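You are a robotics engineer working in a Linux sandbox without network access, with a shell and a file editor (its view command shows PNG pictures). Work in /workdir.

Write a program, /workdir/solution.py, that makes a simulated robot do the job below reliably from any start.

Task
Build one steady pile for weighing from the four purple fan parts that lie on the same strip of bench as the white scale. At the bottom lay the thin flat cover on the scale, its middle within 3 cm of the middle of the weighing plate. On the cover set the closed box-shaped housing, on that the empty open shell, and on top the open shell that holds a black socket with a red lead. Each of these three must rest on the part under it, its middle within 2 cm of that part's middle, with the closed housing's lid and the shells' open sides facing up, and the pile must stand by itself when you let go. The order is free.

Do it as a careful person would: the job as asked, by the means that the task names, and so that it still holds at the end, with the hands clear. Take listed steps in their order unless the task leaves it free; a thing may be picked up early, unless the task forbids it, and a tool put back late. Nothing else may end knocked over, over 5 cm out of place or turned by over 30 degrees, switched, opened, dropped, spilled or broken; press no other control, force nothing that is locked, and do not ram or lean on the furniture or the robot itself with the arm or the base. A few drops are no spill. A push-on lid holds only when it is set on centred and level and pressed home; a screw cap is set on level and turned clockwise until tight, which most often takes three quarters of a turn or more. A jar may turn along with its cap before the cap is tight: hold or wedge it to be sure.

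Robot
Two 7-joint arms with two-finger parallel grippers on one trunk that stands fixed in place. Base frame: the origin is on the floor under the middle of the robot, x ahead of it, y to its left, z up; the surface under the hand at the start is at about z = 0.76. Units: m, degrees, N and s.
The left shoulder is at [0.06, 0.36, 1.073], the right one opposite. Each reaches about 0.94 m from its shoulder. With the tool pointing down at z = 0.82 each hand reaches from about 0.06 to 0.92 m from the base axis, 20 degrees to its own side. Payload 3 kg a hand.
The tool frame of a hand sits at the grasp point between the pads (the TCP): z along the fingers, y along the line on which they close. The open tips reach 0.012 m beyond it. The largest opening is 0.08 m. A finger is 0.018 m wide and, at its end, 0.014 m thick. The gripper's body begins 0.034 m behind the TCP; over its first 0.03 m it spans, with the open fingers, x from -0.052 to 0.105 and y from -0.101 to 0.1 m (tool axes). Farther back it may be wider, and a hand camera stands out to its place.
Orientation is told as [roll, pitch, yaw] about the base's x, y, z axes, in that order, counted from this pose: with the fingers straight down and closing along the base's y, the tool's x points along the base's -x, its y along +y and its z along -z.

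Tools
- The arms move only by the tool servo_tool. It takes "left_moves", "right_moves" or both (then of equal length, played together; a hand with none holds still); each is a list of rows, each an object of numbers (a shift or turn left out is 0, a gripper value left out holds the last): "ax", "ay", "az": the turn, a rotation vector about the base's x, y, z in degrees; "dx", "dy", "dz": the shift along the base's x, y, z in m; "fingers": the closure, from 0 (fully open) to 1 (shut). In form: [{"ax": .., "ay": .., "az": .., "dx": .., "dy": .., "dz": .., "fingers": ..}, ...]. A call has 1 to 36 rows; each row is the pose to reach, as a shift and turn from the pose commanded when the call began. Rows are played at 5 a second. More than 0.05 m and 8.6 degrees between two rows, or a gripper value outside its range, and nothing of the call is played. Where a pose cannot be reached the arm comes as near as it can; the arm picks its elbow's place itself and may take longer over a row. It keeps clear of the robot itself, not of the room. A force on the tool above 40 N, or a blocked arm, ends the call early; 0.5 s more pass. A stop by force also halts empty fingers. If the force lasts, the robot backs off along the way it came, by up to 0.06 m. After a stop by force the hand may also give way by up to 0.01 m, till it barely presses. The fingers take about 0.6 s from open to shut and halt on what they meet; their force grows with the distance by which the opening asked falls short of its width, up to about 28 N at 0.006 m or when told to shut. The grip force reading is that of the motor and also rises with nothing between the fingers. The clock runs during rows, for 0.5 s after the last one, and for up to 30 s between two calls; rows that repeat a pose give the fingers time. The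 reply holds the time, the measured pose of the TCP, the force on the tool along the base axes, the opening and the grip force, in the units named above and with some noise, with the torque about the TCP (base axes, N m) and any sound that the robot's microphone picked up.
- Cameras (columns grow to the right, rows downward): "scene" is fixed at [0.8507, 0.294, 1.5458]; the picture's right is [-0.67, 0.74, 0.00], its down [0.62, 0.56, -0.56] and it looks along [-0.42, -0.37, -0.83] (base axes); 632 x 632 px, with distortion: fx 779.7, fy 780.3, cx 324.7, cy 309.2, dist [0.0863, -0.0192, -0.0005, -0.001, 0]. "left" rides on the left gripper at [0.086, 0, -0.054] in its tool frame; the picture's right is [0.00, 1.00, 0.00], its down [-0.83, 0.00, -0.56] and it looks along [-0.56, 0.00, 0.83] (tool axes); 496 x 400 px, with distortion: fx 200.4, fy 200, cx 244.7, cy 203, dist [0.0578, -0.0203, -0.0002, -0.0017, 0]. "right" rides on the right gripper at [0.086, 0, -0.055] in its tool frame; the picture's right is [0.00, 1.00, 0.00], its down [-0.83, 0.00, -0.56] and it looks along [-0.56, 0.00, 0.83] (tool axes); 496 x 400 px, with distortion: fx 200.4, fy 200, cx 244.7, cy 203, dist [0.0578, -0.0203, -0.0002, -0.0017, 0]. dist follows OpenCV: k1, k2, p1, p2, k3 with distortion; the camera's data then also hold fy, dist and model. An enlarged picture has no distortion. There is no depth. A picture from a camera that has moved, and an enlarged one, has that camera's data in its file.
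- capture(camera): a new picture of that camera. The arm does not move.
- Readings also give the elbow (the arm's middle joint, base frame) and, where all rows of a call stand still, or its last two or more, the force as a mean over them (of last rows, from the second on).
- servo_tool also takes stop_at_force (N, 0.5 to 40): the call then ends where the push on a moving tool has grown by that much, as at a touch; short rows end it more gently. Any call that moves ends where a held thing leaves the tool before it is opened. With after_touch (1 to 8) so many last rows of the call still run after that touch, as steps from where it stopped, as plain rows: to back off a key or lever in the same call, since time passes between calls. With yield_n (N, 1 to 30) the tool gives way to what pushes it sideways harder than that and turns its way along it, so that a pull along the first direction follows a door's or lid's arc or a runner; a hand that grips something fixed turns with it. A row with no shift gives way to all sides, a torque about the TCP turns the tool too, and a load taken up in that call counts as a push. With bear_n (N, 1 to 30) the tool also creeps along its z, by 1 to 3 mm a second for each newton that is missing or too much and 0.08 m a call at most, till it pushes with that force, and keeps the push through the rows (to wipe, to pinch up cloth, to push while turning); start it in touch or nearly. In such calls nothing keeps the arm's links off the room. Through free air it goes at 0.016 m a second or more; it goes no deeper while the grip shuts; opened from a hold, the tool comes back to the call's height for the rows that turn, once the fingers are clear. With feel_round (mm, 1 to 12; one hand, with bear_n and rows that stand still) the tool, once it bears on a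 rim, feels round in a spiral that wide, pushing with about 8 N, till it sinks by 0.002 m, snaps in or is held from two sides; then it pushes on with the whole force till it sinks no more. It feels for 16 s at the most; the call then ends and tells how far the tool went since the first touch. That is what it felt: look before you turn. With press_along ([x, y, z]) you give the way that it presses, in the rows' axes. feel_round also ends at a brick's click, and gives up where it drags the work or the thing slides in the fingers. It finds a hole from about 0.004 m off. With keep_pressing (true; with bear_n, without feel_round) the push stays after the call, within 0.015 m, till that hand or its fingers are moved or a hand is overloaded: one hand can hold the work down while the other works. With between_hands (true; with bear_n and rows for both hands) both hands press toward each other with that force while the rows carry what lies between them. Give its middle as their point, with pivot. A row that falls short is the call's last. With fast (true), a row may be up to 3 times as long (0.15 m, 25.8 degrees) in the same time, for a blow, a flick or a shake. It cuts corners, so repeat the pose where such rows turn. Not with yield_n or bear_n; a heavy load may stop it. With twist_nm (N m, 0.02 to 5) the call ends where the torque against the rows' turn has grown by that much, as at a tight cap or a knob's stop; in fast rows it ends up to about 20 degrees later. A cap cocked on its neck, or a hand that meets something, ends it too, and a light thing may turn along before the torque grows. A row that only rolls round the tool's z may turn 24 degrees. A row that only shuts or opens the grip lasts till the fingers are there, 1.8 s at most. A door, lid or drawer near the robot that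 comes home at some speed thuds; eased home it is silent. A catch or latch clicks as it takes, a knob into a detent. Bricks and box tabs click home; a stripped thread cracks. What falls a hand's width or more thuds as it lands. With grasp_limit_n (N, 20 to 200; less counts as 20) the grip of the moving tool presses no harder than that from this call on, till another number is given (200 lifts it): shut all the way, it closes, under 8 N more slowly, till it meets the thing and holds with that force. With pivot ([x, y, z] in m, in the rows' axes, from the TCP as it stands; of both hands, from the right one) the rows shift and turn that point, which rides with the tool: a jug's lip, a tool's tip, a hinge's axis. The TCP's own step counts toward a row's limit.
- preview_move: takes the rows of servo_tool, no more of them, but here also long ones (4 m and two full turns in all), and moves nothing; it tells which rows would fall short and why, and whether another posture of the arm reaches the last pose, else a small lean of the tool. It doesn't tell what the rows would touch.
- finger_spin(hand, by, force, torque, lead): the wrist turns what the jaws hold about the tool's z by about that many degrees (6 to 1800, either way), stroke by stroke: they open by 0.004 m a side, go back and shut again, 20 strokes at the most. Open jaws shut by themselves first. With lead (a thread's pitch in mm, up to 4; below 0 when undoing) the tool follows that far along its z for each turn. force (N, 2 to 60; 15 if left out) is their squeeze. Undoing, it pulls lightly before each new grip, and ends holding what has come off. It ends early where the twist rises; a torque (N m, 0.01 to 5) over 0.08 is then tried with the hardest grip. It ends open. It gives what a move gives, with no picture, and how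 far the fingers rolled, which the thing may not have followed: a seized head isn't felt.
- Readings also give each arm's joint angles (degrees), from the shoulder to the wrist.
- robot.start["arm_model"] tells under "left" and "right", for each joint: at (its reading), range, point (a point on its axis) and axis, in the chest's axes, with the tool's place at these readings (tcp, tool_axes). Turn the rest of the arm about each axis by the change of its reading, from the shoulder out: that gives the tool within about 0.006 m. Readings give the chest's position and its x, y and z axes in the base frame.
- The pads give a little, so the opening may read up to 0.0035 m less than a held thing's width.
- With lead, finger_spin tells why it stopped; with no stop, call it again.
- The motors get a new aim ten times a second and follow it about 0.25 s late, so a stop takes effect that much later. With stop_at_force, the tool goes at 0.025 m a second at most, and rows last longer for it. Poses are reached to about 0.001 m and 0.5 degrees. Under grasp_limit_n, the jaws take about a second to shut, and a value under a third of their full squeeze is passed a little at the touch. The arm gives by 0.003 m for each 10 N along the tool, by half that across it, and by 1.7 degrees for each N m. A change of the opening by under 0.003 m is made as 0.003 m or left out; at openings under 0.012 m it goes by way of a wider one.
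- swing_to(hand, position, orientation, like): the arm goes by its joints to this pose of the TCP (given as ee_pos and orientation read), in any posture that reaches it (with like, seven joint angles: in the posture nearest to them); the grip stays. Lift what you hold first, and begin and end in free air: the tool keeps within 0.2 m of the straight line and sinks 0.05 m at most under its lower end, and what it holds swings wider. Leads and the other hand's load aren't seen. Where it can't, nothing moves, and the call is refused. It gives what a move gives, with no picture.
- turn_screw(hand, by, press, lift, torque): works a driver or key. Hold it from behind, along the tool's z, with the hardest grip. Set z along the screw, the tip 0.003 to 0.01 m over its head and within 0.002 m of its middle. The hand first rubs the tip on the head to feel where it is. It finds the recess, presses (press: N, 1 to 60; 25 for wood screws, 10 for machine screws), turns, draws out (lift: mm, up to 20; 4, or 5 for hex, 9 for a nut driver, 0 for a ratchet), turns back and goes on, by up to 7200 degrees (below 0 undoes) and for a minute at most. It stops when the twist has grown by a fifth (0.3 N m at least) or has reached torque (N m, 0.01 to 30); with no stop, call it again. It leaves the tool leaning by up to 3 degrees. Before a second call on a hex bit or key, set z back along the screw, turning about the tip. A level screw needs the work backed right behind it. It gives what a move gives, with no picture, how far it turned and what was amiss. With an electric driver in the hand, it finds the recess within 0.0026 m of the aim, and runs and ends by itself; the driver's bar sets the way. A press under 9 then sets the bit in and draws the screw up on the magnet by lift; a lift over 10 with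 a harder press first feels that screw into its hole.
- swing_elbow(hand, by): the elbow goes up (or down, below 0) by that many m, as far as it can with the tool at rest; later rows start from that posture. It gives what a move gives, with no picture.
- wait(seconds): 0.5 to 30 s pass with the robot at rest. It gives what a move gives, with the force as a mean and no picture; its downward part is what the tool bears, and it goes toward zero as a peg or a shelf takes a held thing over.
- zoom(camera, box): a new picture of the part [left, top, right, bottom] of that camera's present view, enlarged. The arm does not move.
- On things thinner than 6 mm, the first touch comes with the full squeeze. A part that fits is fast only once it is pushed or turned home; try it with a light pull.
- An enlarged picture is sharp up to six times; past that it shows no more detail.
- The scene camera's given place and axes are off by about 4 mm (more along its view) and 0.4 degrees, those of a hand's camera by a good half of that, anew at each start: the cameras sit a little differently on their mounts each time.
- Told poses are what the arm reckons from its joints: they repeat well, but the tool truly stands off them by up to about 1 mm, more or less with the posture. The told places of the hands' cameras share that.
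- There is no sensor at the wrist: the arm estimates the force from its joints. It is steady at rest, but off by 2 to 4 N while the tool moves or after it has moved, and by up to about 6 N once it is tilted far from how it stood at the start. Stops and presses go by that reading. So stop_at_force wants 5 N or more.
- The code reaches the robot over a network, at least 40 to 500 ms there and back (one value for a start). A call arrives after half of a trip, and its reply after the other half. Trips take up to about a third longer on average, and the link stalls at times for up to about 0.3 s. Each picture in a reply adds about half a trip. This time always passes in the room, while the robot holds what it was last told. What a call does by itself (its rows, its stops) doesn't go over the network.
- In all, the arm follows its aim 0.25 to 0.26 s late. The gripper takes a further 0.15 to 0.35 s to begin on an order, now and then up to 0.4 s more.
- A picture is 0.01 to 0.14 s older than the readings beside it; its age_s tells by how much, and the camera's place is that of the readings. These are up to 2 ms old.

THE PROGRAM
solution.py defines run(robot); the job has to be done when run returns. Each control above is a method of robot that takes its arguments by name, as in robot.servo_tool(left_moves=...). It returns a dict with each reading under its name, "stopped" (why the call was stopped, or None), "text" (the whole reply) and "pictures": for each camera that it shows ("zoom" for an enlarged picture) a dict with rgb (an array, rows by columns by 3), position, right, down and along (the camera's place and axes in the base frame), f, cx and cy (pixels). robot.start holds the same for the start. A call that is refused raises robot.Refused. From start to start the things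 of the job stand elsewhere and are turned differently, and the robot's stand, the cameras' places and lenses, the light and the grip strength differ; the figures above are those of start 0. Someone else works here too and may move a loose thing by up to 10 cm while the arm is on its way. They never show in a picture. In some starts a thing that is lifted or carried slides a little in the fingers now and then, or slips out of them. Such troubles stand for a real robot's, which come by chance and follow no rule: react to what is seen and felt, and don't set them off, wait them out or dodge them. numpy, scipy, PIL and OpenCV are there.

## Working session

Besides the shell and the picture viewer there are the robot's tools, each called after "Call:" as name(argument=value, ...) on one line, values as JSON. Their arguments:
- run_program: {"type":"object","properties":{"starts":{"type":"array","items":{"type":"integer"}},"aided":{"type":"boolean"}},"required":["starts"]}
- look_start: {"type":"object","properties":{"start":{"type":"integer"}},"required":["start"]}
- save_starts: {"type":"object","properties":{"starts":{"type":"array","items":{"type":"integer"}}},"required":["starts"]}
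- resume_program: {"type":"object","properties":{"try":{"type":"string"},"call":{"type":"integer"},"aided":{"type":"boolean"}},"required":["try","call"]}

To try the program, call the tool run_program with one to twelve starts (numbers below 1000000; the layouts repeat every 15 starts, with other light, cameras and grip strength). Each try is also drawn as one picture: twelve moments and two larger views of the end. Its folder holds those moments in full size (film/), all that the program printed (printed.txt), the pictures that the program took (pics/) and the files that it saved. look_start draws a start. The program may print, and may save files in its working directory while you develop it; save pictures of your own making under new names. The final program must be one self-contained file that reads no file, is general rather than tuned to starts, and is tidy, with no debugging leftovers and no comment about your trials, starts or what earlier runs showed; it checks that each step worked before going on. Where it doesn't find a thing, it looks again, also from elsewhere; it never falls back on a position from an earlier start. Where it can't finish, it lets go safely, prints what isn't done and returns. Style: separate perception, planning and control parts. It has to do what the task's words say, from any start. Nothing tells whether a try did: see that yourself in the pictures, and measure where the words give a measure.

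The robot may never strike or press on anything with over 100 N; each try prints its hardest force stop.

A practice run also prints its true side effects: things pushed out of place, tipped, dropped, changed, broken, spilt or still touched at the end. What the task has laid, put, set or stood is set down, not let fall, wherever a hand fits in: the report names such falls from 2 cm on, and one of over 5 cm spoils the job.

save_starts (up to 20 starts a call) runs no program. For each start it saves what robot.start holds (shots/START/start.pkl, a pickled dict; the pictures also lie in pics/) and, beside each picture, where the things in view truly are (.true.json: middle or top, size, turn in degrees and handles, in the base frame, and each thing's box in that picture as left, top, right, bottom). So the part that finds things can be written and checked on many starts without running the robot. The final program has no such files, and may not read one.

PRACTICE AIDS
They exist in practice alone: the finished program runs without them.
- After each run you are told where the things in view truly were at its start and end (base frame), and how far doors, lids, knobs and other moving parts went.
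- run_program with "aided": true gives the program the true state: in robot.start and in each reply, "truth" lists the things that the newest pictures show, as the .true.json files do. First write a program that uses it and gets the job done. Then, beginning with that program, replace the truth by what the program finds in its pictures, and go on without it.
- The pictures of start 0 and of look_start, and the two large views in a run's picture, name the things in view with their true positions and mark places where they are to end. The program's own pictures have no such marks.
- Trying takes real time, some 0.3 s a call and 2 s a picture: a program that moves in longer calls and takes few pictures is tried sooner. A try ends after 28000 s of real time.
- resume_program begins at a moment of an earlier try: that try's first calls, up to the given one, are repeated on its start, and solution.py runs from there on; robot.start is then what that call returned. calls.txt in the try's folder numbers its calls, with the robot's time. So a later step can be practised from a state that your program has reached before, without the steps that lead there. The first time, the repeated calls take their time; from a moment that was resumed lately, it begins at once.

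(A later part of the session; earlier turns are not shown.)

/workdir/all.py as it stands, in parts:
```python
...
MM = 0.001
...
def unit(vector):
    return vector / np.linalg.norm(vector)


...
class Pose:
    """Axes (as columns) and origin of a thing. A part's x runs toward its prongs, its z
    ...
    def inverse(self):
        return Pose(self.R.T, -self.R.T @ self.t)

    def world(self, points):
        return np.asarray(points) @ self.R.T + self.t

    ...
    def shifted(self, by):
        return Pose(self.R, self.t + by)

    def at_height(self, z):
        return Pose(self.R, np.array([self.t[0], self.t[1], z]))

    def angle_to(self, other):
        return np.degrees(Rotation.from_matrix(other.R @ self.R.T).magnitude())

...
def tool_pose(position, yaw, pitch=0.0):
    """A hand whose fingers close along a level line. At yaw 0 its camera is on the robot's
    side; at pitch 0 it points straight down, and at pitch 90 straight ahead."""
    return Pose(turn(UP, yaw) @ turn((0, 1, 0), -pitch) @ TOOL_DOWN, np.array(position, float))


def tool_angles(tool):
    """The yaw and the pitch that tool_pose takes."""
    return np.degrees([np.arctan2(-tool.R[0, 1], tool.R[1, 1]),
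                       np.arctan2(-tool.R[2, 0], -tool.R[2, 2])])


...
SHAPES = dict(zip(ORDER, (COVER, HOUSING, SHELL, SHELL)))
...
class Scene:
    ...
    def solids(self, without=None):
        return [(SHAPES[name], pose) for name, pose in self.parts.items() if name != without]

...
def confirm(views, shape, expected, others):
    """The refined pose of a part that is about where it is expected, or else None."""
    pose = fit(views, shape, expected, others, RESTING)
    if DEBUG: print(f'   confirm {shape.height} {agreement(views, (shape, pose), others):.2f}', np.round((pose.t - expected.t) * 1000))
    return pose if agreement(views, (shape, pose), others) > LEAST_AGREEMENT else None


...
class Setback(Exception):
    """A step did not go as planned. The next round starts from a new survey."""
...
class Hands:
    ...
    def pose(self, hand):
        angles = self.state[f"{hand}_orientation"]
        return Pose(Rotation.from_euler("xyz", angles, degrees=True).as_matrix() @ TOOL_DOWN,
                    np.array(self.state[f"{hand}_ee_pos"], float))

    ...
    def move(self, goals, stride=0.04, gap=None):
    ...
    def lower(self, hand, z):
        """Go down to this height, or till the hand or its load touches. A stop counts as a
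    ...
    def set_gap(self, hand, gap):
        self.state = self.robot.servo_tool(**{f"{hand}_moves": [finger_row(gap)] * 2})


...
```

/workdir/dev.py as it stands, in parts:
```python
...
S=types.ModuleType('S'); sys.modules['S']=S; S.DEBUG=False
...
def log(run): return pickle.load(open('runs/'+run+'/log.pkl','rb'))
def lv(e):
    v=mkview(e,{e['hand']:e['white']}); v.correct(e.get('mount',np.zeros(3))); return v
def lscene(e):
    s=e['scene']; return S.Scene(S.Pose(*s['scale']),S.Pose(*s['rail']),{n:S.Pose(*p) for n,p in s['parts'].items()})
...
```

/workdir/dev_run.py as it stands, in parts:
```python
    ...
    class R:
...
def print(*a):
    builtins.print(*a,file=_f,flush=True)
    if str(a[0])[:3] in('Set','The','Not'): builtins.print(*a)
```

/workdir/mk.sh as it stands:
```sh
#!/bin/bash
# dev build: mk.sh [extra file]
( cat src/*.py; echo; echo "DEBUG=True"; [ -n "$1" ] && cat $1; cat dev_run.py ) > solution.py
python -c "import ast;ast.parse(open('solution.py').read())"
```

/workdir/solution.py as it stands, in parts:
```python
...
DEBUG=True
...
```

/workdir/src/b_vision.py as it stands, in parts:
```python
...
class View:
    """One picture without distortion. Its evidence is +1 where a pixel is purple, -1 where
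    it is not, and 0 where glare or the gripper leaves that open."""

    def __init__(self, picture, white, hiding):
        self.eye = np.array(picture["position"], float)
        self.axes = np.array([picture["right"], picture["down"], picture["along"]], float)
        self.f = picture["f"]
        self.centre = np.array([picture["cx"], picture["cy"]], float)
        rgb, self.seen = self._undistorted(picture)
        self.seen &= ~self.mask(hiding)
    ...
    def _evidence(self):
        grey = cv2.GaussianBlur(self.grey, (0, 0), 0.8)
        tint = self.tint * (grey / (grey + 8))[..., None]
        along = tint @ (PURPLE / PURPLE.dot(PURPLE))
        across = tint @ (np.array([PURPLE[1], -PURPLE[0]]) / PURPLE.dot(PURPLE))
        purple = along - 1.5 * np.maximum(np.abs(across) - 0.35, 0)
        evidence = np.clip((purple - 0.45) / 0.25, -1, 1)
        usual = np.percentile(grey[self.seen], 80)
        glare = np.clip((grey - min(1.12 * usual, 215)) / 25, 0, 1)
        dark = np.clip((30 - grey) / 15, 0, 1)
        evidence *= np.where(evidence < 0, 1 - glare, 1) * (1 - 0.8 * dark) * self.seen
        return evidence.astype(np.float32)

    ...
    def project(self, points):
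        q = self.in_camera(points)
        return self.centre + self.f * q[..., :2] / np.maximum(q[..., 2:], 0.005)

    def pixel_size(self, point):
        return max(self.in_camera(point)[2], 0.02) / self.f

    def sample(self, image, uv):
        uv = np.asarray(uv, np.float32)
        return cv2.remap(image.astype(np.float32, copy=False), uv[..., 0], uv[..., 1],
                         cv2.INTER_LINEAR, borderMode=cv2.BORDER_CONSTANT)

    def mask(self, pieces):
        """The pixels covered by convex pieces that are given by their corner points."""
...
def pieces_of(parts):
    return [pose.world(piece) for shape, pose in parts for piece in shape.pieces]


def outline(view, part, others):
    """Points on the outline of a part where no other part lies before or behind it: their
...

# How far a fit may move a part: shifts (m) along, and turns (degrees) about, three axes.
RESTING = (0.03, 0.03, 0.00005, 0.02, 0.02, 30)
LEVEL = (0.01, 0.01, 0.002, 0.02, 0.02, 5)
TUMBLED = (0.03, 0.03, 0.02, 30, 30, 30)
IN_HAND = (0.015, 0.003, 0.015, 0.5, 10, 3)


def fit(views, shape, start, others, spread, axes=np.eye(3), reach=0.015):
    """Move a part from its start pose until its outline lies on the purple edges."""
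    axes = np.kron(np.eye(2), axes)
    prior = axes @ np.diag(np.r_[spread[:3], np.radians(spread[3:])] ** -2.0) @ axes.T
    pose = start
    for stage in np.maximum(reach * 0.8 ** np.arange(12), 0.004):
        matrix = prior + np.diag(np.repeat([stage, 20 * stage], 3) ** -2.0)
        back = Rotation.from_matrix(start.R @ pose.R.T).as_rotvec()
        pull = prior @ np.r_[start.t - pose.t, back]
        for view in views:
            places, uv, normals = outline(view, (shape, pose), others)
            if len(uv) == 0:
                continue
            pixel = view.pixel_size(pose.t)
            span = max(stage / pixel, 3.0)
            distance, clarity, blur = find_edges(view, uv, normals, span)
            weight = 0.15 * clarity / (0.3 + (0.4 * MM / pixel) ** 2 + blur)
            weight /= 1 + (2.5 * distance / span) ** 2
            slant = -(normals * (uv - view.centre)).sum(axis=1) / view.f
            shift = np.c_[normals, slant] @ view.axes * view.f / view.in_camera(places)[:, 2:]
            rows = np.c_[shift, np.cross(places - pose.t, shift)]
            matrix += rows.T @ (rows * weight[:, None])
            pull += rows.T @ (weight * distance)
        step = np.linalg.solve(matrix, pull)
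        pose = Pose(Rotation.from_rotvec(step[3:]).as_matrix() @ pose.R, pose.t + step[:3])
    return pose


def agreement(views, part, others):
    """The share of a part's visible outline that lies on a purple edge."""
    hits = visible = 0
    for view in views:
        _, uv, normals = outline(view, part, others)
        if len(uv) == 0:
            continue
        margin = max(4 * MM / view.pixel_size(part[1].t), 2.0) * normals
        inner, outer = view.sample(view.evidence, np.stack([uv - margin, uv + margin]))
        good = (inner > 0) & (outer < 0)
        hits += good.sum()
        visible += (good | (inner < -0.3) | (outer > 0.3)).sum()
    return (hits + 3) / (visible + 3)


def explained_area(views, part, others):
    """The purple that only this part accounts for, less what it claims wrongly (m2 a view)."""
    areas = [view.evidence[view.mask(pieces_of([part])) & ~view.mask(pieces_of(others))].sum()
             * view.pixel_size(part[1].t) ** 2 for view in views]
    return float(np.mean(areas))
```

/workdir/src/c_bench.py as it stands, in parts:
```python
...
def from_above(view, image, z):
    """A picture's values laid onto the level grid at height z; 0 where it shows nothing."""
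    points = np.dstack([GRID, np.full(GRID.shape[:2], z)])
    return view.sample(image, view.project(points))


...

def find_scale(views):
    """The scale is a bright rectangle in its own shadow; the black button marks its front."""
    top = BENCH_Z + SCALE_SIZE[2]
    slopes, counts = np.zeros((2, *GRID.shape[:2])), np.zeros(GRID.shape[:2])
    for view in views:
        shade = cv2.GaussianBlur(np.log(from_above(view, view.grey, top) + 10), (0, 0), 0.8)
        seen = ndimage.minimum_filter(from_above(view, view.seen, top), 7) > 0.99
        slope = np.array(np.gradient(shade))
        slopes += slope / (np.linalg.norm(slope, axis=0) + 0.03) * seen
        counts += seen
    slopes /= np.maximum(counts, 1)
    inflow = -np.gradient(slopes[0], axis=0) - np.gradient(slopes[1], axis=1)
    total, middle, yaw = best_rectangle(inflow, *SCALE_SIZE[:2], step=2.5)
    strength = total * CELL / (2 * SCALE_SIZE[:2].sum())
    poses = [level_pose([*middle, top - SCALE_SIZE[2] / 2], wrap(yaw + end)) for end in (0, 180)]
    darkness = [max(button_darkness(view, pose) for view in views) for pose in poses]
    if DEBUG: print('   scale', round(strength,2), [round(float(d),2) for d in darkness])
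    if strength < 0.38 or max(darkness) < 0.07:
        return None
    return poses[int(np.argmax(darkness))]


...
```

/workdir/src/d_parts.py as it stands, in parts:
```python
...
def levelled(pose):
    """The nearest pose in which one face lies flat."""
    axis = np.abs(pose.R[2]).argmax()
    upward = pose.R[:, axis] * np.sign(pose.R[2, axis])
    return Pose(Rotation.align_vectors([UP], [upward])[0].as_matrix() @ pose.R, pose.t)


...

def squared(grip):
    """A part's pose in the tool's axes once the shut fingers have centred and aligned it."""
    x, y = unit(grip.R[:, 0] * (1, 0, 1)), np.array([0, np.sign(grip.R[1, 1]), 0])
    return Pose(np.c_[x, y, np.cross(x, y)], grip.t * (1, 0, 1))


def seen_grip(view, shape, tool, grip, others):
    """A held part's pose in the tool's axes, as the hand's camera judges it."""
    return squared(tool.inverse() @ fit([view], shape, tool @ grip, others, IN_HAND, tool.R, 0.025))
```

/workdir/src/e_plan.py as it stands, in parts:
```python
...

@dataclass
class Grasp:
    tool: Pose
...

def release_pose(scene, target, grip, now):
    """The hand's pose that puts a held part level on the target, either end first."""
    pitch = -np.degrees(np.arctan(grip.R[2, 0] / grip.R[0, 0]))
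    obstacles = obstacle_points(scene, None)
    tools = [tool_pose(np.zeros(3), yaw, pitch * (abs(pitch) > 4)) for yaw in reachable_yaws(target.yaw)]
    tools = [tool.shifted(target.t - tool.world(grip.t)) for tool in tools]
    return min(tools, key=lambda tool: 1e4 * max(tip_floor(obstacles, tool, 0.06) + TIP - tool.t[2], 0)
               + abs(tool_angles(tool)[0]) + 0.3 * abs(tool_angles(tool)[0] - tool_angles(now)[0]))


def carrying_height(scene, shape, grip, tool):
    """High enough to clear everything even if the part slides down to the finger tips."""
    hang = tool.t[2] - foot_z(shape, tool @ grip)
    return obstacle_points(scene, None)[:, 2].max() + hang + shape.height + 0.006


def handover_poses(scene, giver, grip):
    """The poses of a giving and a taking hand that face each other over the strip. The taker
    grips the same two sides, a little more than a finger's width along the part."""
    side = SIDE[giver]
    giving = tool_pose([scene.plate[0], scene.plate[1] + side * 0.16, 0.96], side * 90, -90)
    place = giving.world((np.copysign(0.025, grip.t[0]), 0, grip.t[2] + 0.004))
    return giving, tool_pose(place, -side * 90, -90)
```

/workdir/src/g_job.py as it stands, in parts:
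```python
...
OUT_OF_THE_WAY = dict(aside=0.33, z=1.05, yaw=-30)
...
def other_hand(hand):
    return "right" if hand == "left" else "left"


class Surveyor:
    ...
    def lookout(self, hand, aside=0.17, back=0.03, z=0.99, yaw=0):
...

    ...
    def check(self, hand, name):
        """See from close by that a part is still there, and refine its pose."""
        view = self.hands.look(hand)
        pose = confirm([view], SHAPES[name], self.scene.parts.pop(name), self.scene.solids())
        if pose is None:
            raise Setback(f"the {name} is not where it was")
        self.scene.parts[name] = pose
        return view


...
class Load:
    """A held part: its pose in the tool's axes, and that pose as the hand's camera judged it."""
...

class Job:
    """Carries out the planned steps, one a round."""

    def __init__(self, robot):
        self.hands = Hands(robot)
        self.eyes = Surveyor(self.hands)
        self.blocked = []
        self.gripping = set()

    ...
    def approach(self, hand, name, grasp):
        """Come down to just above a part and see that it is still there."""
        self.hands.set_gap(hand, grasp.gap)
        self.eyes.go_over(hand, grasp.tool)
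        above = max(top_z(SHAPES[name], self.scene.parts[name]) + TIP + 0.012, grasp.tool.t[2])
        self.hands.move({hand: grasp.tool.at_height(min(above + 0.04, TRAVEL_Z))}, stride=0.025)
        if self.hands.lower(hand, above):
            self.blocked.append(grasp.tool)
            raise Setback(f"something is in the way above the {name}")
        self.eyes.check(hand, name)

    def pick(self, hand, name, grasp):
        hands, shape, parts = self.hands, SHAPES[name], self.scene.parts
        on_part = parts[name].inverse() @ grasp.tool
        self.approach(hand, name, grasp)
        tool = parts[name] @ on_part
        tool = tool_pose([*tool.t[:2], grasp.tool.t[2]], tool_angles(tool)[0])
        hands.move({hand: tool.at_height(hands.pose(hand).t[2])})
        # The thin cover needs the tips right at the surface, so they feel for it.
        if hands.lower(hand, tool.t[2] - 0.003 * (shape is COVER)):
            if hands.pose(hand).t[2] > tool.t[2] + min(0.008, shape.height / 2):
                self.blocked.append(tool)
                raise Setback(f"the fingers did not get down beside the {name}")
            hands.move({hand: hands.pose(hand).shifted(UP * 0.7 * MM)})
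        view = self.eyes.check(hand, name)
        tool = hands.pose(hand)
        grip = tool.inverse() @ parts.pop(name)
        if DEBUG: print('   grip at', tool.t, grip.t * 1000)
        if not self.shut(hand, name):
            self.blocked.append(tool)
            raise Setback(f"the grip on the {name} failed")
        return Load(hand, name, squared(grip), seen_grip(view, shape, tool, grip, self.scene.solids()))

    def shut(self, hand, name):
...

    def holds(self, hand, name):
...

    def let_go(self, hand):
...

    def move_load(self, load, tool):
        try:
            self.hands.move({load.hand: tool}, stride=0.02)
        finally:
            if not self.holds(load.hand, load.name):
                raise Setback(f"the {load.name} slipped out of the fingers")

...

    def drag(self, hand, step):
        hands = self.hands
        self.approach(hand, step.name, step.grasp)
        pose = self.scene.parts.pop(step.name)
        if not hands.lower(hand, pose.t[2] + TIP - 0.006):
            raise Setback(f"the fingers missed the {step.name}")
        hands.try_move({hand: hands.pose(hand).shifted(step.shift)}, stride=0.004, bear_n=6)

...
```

View /workdir/v/a.png

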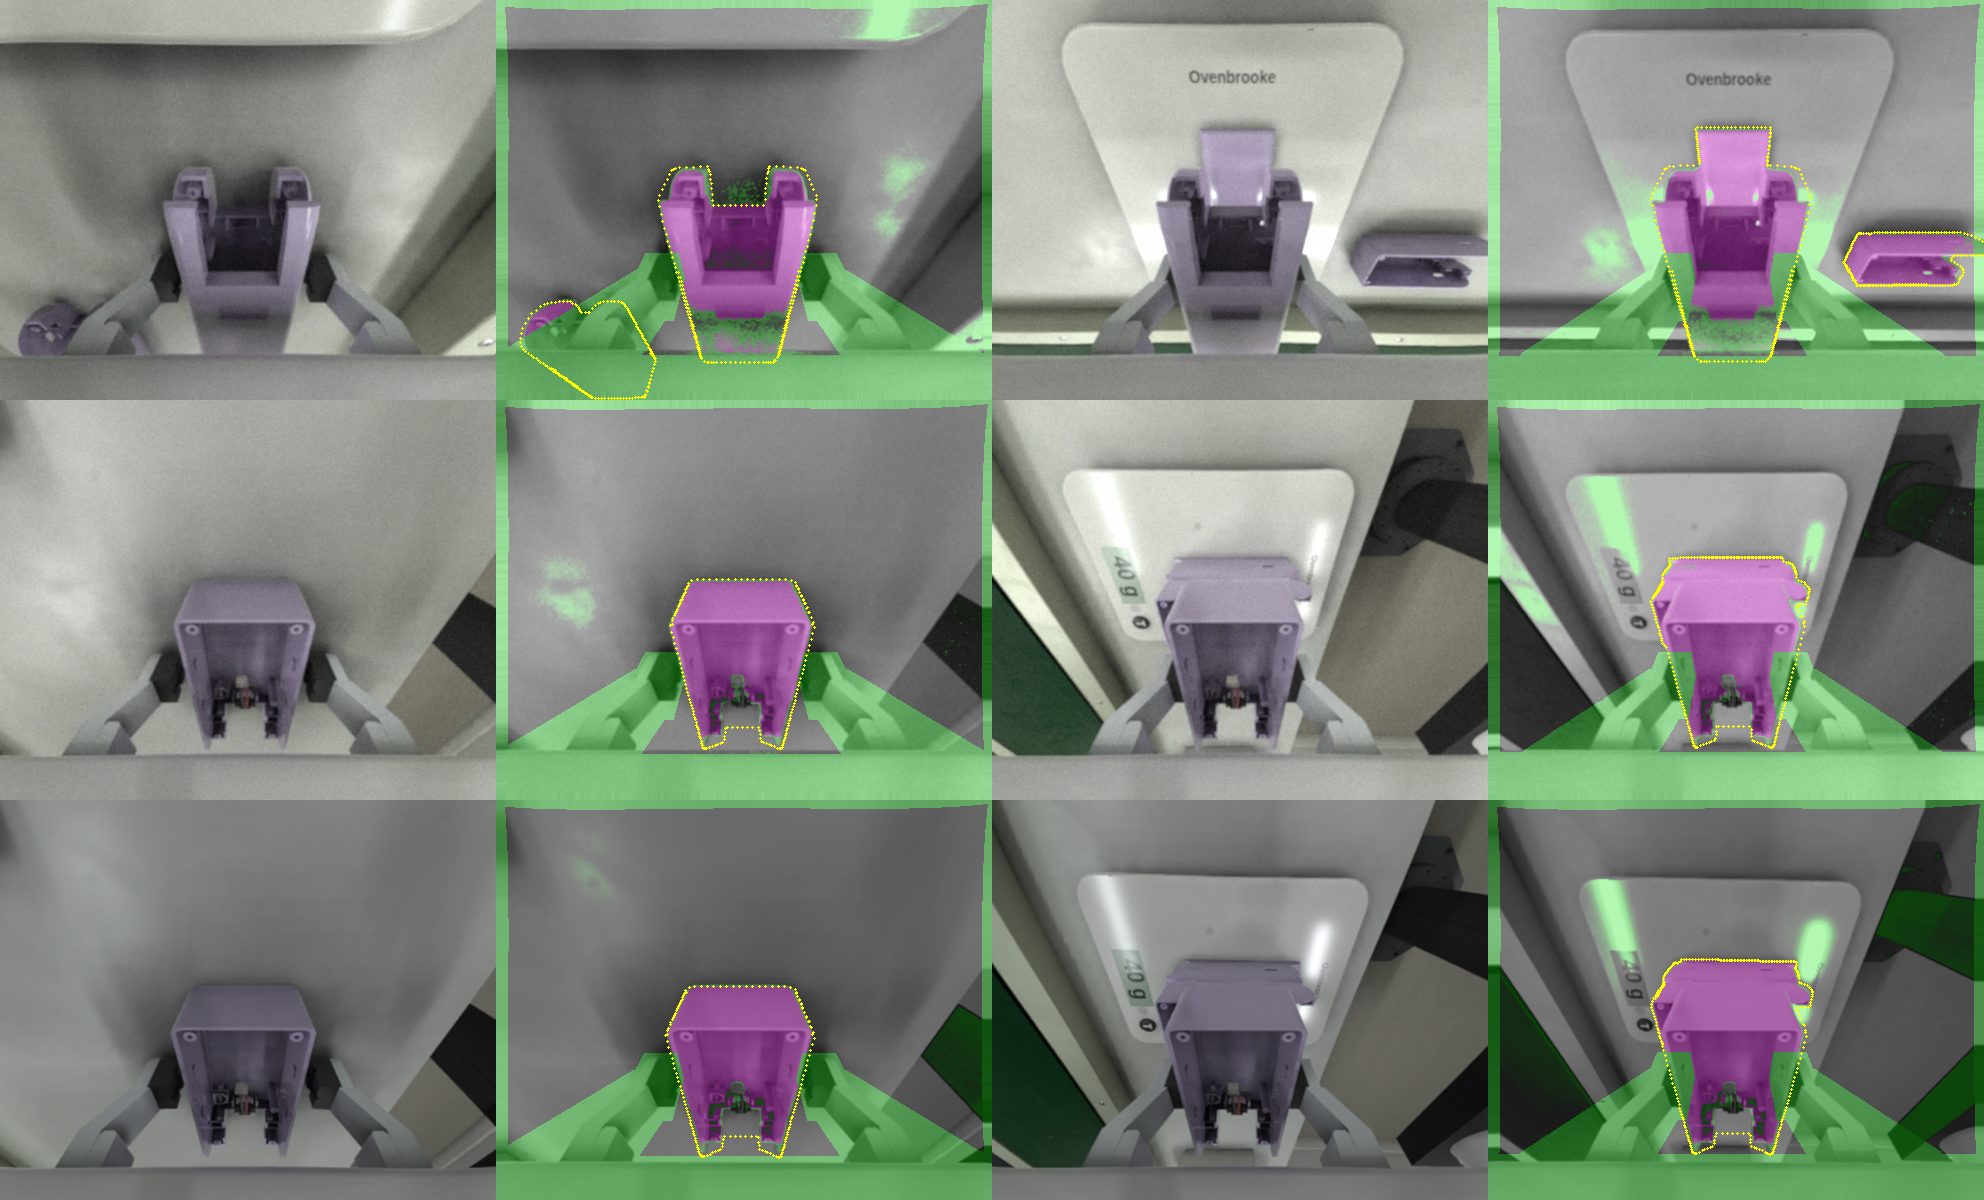

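```bash
cd /workdir; cat > ed.py <<'E'
def sub(f,*pairs):
    f='/workdir/src/'+f; s=open(f).read()
    for a,b in pairs:
        assert s.count(a)==1,(f,s.count(a),a); s=s.replace(a,b)
    open(f,'w').write(s)
def cut(f,a,b,new=''):
    f='/workdir/src/'+f; s=open(f).read(); i=s.index(a); j=len(s) if b is None else s.index(b,i)
    open(f,'w').write(s[:i]+new+s[j:])
E
python - <<'E'
from ed import *
sub('b_vision.py',('''        evidence *= np.where(evidence < 0, 1 - glare, 1) * (1 - 0.8 * dark) * self.seen
''','''        v, u = np.indices(self.shape)
        rays = np.dstack([u - self.centre[0], v - self.centre[1], np.full(self.shape, self.f)])
        steep = np.clip((-rays @ self.axes[:, 2] / np.linalg.norm(rays, axis=2) - 0.48) / 0.08, 0, 1)
        evidence *= np.where(evidence < 0, (1 - glare) * steep, 1) * (1 - 0.8 * dark) * self.seen
'''),("LEVEL = (0.01, 0.01, 0.002,","LEVEL = (0.01, 0.01, 0.0004,"),("IN_HAND = (0.015, 0.003, 0.015, 0.5, 10, 3)\n",""),
("spread, axes=np.eye(3), reach","spread, reach"),
('''    axes = np.kron(np.eye(2), axes)
    prior = axes @ np.diag(np.r_[spread[:3], np.radians(spread[3:])] ** -2.0) @ axes.T
''','''    prior = np.diag(np.r_[spread[:3], np.radians(spread[3:])] ** -2.0)
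'''),("about, three axes","about, x, y and z"),
("where glare or the gripper leaves that open","where glare, a grazing angle or the gripper leaves that open"))
cut('d_parts.py','def squared',None)
s=open('src/d_parts.py').read().rstrip()+'\n'; open('src/d_parts.py','w').write(s)
sub('e_plan.py',('def release_pose','''def squared(grip):
    """A part's pose in the tool's axes once the shut fingers have centred and aligned it."""
    x, y = unit(grip.R[:, 0] * (1, 0, 1)), np.array([0, np.sign(grip.R[1, 1]), 0])
    return Pose(np.c_[x, y, np.cross(x, y)], grip.t * (1, 0, 1))


def release_pose'''))
sub('c_bench.py',("def find_scale(views):","def find_scale(views, parts):"),
 ("        seen = ndimage.minimum_filter(from_above(view, view.seen, top), 7) > 0.99","        seen = from_above(view, view.seen & ~view.mask(pieces_of(parts)), top)\n        seen = ndimage.minimum_filter(seen, 7) > 0.99"),("strength < 0.38","strength < 0.35"))
cut('g_job.py','@dataclass\nclass Load','class Job:')
cut('g_job.py','    def move_load','    def drag','''    def move_load(self, hand, name, tool):
        try:
            self.hands.move({hand: tool}, stride=0.02)
        finally:
            if not self.holds(hand, name):
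                raise Setback(f"the {name} slipped out of the fingers")

    def carry(self, hand, step):
        """The part is lowered till it is felt to rest, wherever it has slid in the fingers."""
        hands, scene, name = self.hands, self.scene, step.name
        grip = self.pick(hand, name, step.grasp)
        tool = hands.pose(hand)
        self.move_load(hand, name, tool.at_height(carrying_height(scene, SHAPES[name], grip, tool)))
        if grip.R[2, 2] > 0 and name != "cover":
            hand, grip = self.turn_over(hand, name, grip)
        tool = hands.pose(hand)
        goal = release_pose(scene, step.target, grip, tool)
        self.move_load(hand, name, goal.at_height(tool.t[2]))
        if not hands.lower(hand, goal.t[2] - 0.012):
            raise Setback(f"nothing is under the {name}")
        if not self.holds(hand, name):
            raise Setback(f"the {name} slipped out of the fingers")
        laid = hands.pose(hand) @ grip
        if DEBUG: print('   laid', (laid.t - step.target.t) * 1000)
        self.let_go(hand)
        scene.parts[name] = levelled(laid).at_height(step.target.t[2])

    def turn_over(self, giver, name, grip):
        """Pass an upside-down part to the other hand, which takes it from the opposite face."""
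        hands, taker = self.hands, other_hand(giver)
        giving, taking = handover_poses(self.scene, giver, grip)
        self.move_load(giver, name, hands.pose(giver).at_height(giving.t[2]))
        self.move_load(giver, name, giving)
        hands.move({taker: taking.shifted(-0.07 * taking.R[:, 2])}, gap=0.07)
        hands.move({taker: taking}, stride=0.008)
        free = giver if self.shut(taker, name) else taker
        self.let_go(free)
        hands.move({free: hands.pose(free).shifted(-0.07 * hands.pose(free).R[:, 2])})
        hands.move({free: self.eyes.lookout(free, **OUT_OF_THE_WAY)})
        if free == taker:
            raise Setback(f"the {name} could not be passed from hand to hand")
        self.move_load(taker, name, tool_pose(taking.t, tool_angles(taking)[0]))
        return taker, taking.inverse() @ giving @ grip

''')
sub('g_job.py',("        return Load(hand, name, squared(grip), seen_grip(view, shape, tool, grip, self.scene.solids()))","        return squared(grip)"),
("        view = self.eyes.check(hand, name)","        self.eyes.check(hand, name)"),("        self.scene.parts[name] = pose\n        return view\n","        self.scene.parts[name] = pose\n"),
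("    def pick(self, hand, name, grasp):\n",'    def pick(self, hand, name, grasp):\n        """Grip a part. Returns its pose in the tool\'s axes."""\n'),
("find_scale(views)","find_scale(views, self.scene.solids() if self.scene else [])"))
E
cat > t7.py <<'E'
from dev import *
for run in ('009_start2','009_start3','009_start4','009_start8'):
    L=log(run); out=[]
    for e in L:
        if not e['tag'].startswith('check/'): continue
        sc=lscene(e); v=lv(e); T=tool(e['read'],e['hand'])
        n=min(sc.parts,key=lambda n:np.linalg.norm(sc.parts[n].t-T.t)); sh=S.SHAPES[n]; o=sc.solids(n); P=sc.parts[n]
        r=[]
        for d in ([0,0,0],[0.012,0,0],[0.025,0,0],[-0.025,0,0],[0.05,0,0],[-0.05,0,0],[0,0.02,0]):
            p=S.fit([v],sh,P.shifted(P.R@d),o,S.RESTING); r.append(f'{S.agreement([v],(sh,p),o):.2f}/{np.linalg.norm(p.t-P.t)*1000:2.0f}')
        if run[-1] in '23': print(run[-1],e['tag'][6:10],n[:5],*r)
    e=L[-2:]; S.DEBUG=1; S.find_scale([lv(x) for x in e],lscene(e[0]).solids()); S.DEBUG=0
E
python t7.py
```

```text
2 appr cover 1.00/ 0 1.00/ 0 0.82/27 0.75/10 0.83/51 0.47/33 0.20/32
2 pick cover 1.00/ 0 1.00/ 0 0.84/23 0.56/21 0.70/57 0.42/38 0.11/19
2 appr housi 1.00/ 1 1.00/ 1 1.00/ 1 1.00/ 1 0.61/24 0.74/ 9 1.00/ 1
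2 pick housi 1.00/ 1 1.00/ 1 0.26/33 1.00/ 1 0.34/51 0.10/42 0.11/29
2 appr empty 0.99/ 0 0.99/ 0 0.99/ 0 0.99/ 0 0.50/24 0.99/ 1 0.11/15
2 pick empty 1.00/ 0 1.00/ 0 0.44/ 7 0.97/ 2 0.19/43 0.12/46 1.00/ 0
2 appr wired 0.91/ 1 0.91/ 1 0.91/ 1 0.91/ 1 0.91/ 1 0.34/37 0.32/27
2 pick wired 1.00/ 0 1.00/ 0 1.00/ 0 0.26/41 0.16/32 0.26/41 0.14/17
   scale 0.67 [0.34, 0.02]
3 appr cover 0.99/ 0 0.99/ 0 0.76/23 0.99/ 0 0.75/51 0.48/29 0.21/32
3 pick cover 0.99/ 0 0.99/ 0 0.85/25 0.99/ 0 0.72/59 0.45/36 0.12/33
3 appr housi 1.00/ 1 1.00/ 1 0.80/ 7 1.00/ 1 0.61/22 0.87/ 8 1.00/ 1
3 pick housi 1.00/ 1 1.00/ 1 0.19/27 1.00/ 1 0.40/54 0.09/50 0.08/18
3 appr housi 1.00/ 1 1.00/ 1 0.74/ 9 1.00/ 1 0.61/23 0.75/ 9 1.00/ 1
3 pick housi 1.00/ 1 1.00/ 1 0.17/26 1.00/ 1 0.35/48 0.07/50 0.07/20
3 appr empty 1.00/ 1 1.00/ 1 1.00/ 1 1.00/ 1 0.52/23 0.93/ 2 0.09/19
3 pick empty 0.98/ 1 0.98/ 1 0.89/ 2 0.98/ 1 0.14/43 0.12/50 0.98/ 0
3 appr wired 0.90/ 0 0.90/ 0 0.90/ 0 0.63/ 7 0.90/ 0 0.40/38 0.32/26
3 pick wired 1.00/ 0 1.00/ 0 1.00/ 0 0.22/43 0.06/49 0.21/42 0.15/16
   scale 0.63 [0.52, 0.02]
   scale 0.64 [0.64, 0.02]
   scale 0.65 [0.47, 0.03]
```

```bash
cd /workdir; python - <<'E'
from ed import *
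cut('b_vision.py','def agreement','def explained_area','''def agreement(views, part, others):
    """The share of a part's visible outline that lies on a purple edge. The short ends count
    more than the long sides, which agree even when the part has shifted lengthwise."""
    hits = visible = 3
    for view in views:
        _, uv, normals = outline(view, part, others)
        if len(uv) == 0:
            continue
        margin = max(4 * MM / view.pixel_size(part[1].t), 2.0) * normals
        inner, outer = view.sample(view.evidence, np.stack([uv - margin, uv + margin]))
        lengthwise = np.subtract(*view.project(part[1].world([(0.01, 0, 0), (-0.01, 0, 0)])))
        weight = 1 + 3 * (normals @ unit(lengthwise)) ** 2
        good = (inner > 0) & (outer < 0)
        hits += weight[good].sum()
        visible += weight[good | (inner < -0.3) | (outer > 0.3)].sum()
    return hits / visible


''')
sub('g_job.py',('''        pose = confirm([view], SHAPES[name], self.scene.parts.pop(name), self.scene.solids())
        if pose is None:
''','''        expected = self.scene.parts.pop(name)
        pose = confirm([view], SHAPES[name], expected, self.scene.solids())
        if pose is None or np.linalg.norm(pose.t - expected.t) > 0.01 or pose.angle_to(expected) > 8:
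'''))
E
python t7.py | head -18
cat > x_drop.py <<'E'
RNG=None
_ml=Job.move_load
DROPS=[0]
def _drop(self,hand,name,tool):
    global RNG
    if RNG is None: RNG=np.random.default_rng(int(abs(self.hands.robot.start['left_ee_pos'][0]*1e4+self.hands.robot.start['right_ee_pos'][1]*1e6))+SEED)
    now=self.hands.pose(hand)
    if np.linalg.norm((tool.t-now.t)[:2])>0.1 and DROPS[0]<MAXD and RNG.random()<PD and abs(tool_angles(tool)[1])<30:
        DROPS[0]+=1; s=RNG.uniform(0.35,0.92)
        a,b=[np.r_[p.t,tool_angles(p)] for p in(now,tool)]; w=a+s*(b-a)
        self.hands.move({hand:tool_pose(w[:3],*w[3:])},stride=0.02)
        self.hands.set_gap(hand,0.07); self.hands.set_gap(hand,0)
        print('Note: DROP',name,round(s,2))
    _ml(self,hand,name,tool)
Job.move_load=_drop
MOST_ROUNDS=20
SEED,MAXD,PD=0,4,0.6
E
./mk.sh x_drop.py
```

```text
2 appr cover 1.00/ 0 1.00/ 0 0.55/27 0.58/10 0.56/51 0.34/33 0.20/32
2 pick cover 1.00/ 0 1.00/ 0 0.59/23 0.40/21 0.39/57 0.31/38 0.21/19
2 appr housi 1.00/ 1 1.00/ 1 1.00/ 1 1.00/ 1 0.43/24 0.49/ 9 1.00/ 1
2 pick housi 1.00/ 1 1.00/ 1 0.14/33 1.00/ 1 0.27/51 0.04/42 0.11/29
2 appr empty 1.00/ 0 1.00/ 0 1.00/ 0 1.00/ 0 0.33/24 0.99/ 1 0.21/15
2 pick empty 1.00/ 0 1.00/ 0 0.46/ 7 0.99/ 2 0.12/43 0.05/46 1.00/ 0
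2 appr wired 0.87/ 1 0.87/ 1 0.87/ 1 0.87/ 1 0.87/ 1 0.19/37 0.36/27
2 pick wired 1.00/ 0 1.00/ 0 1.00/ 0 0.17/41 0.08/32 0.17/41 0.23/17
   scale 0.67 [0.34, 0.02]
3 appr cover 0.98/ 0 0.98/ 0 0.54/23 0.98/ 0 0.52/51 0.35/29 0.25/32
3 pick cover 0.98/ 0 0.98/ 0 0.61/25 0.98/ 0 0.42/59 0.33/36 0.15/33
3 appr housi 1.00/ 1 1.00/ 1 0.69/ 7 1.00/ 1 0.43/22 0.72/ 8 1.00/ 1
3 pick housi 1.00/ 1 1.00/ 1 0.11/27 1.00/ 1 0.32/54 0.04/50 0.12/18
3 appr housi 1.00/ 1 1.00/ 1 0.57/ 9 1.00/ 1 0.43/23 0.51/ 9 1.00/ 1
3 pick housi 1.00/ 1 1.00/ 1 0.10/26 1.00/ 1 0.28/48 0.03/50 0.10/20
3 appr empty 1.00/ 1 1.00/ 1 1.00/ 1 1.00/ 1 0.34/23 0.88/ 2 0.16/19
3 pick empty 0.99/ 1 0.99/ 1 0.92/ 2 0.99/ 1 0.08/43 0.05/50 0.99/ 0
3 appr wired 0.87/ 0 0.87/ 0 0.87/ 0 0.51/ 7 0.87/ 0 0.26/38 0.35/26
```

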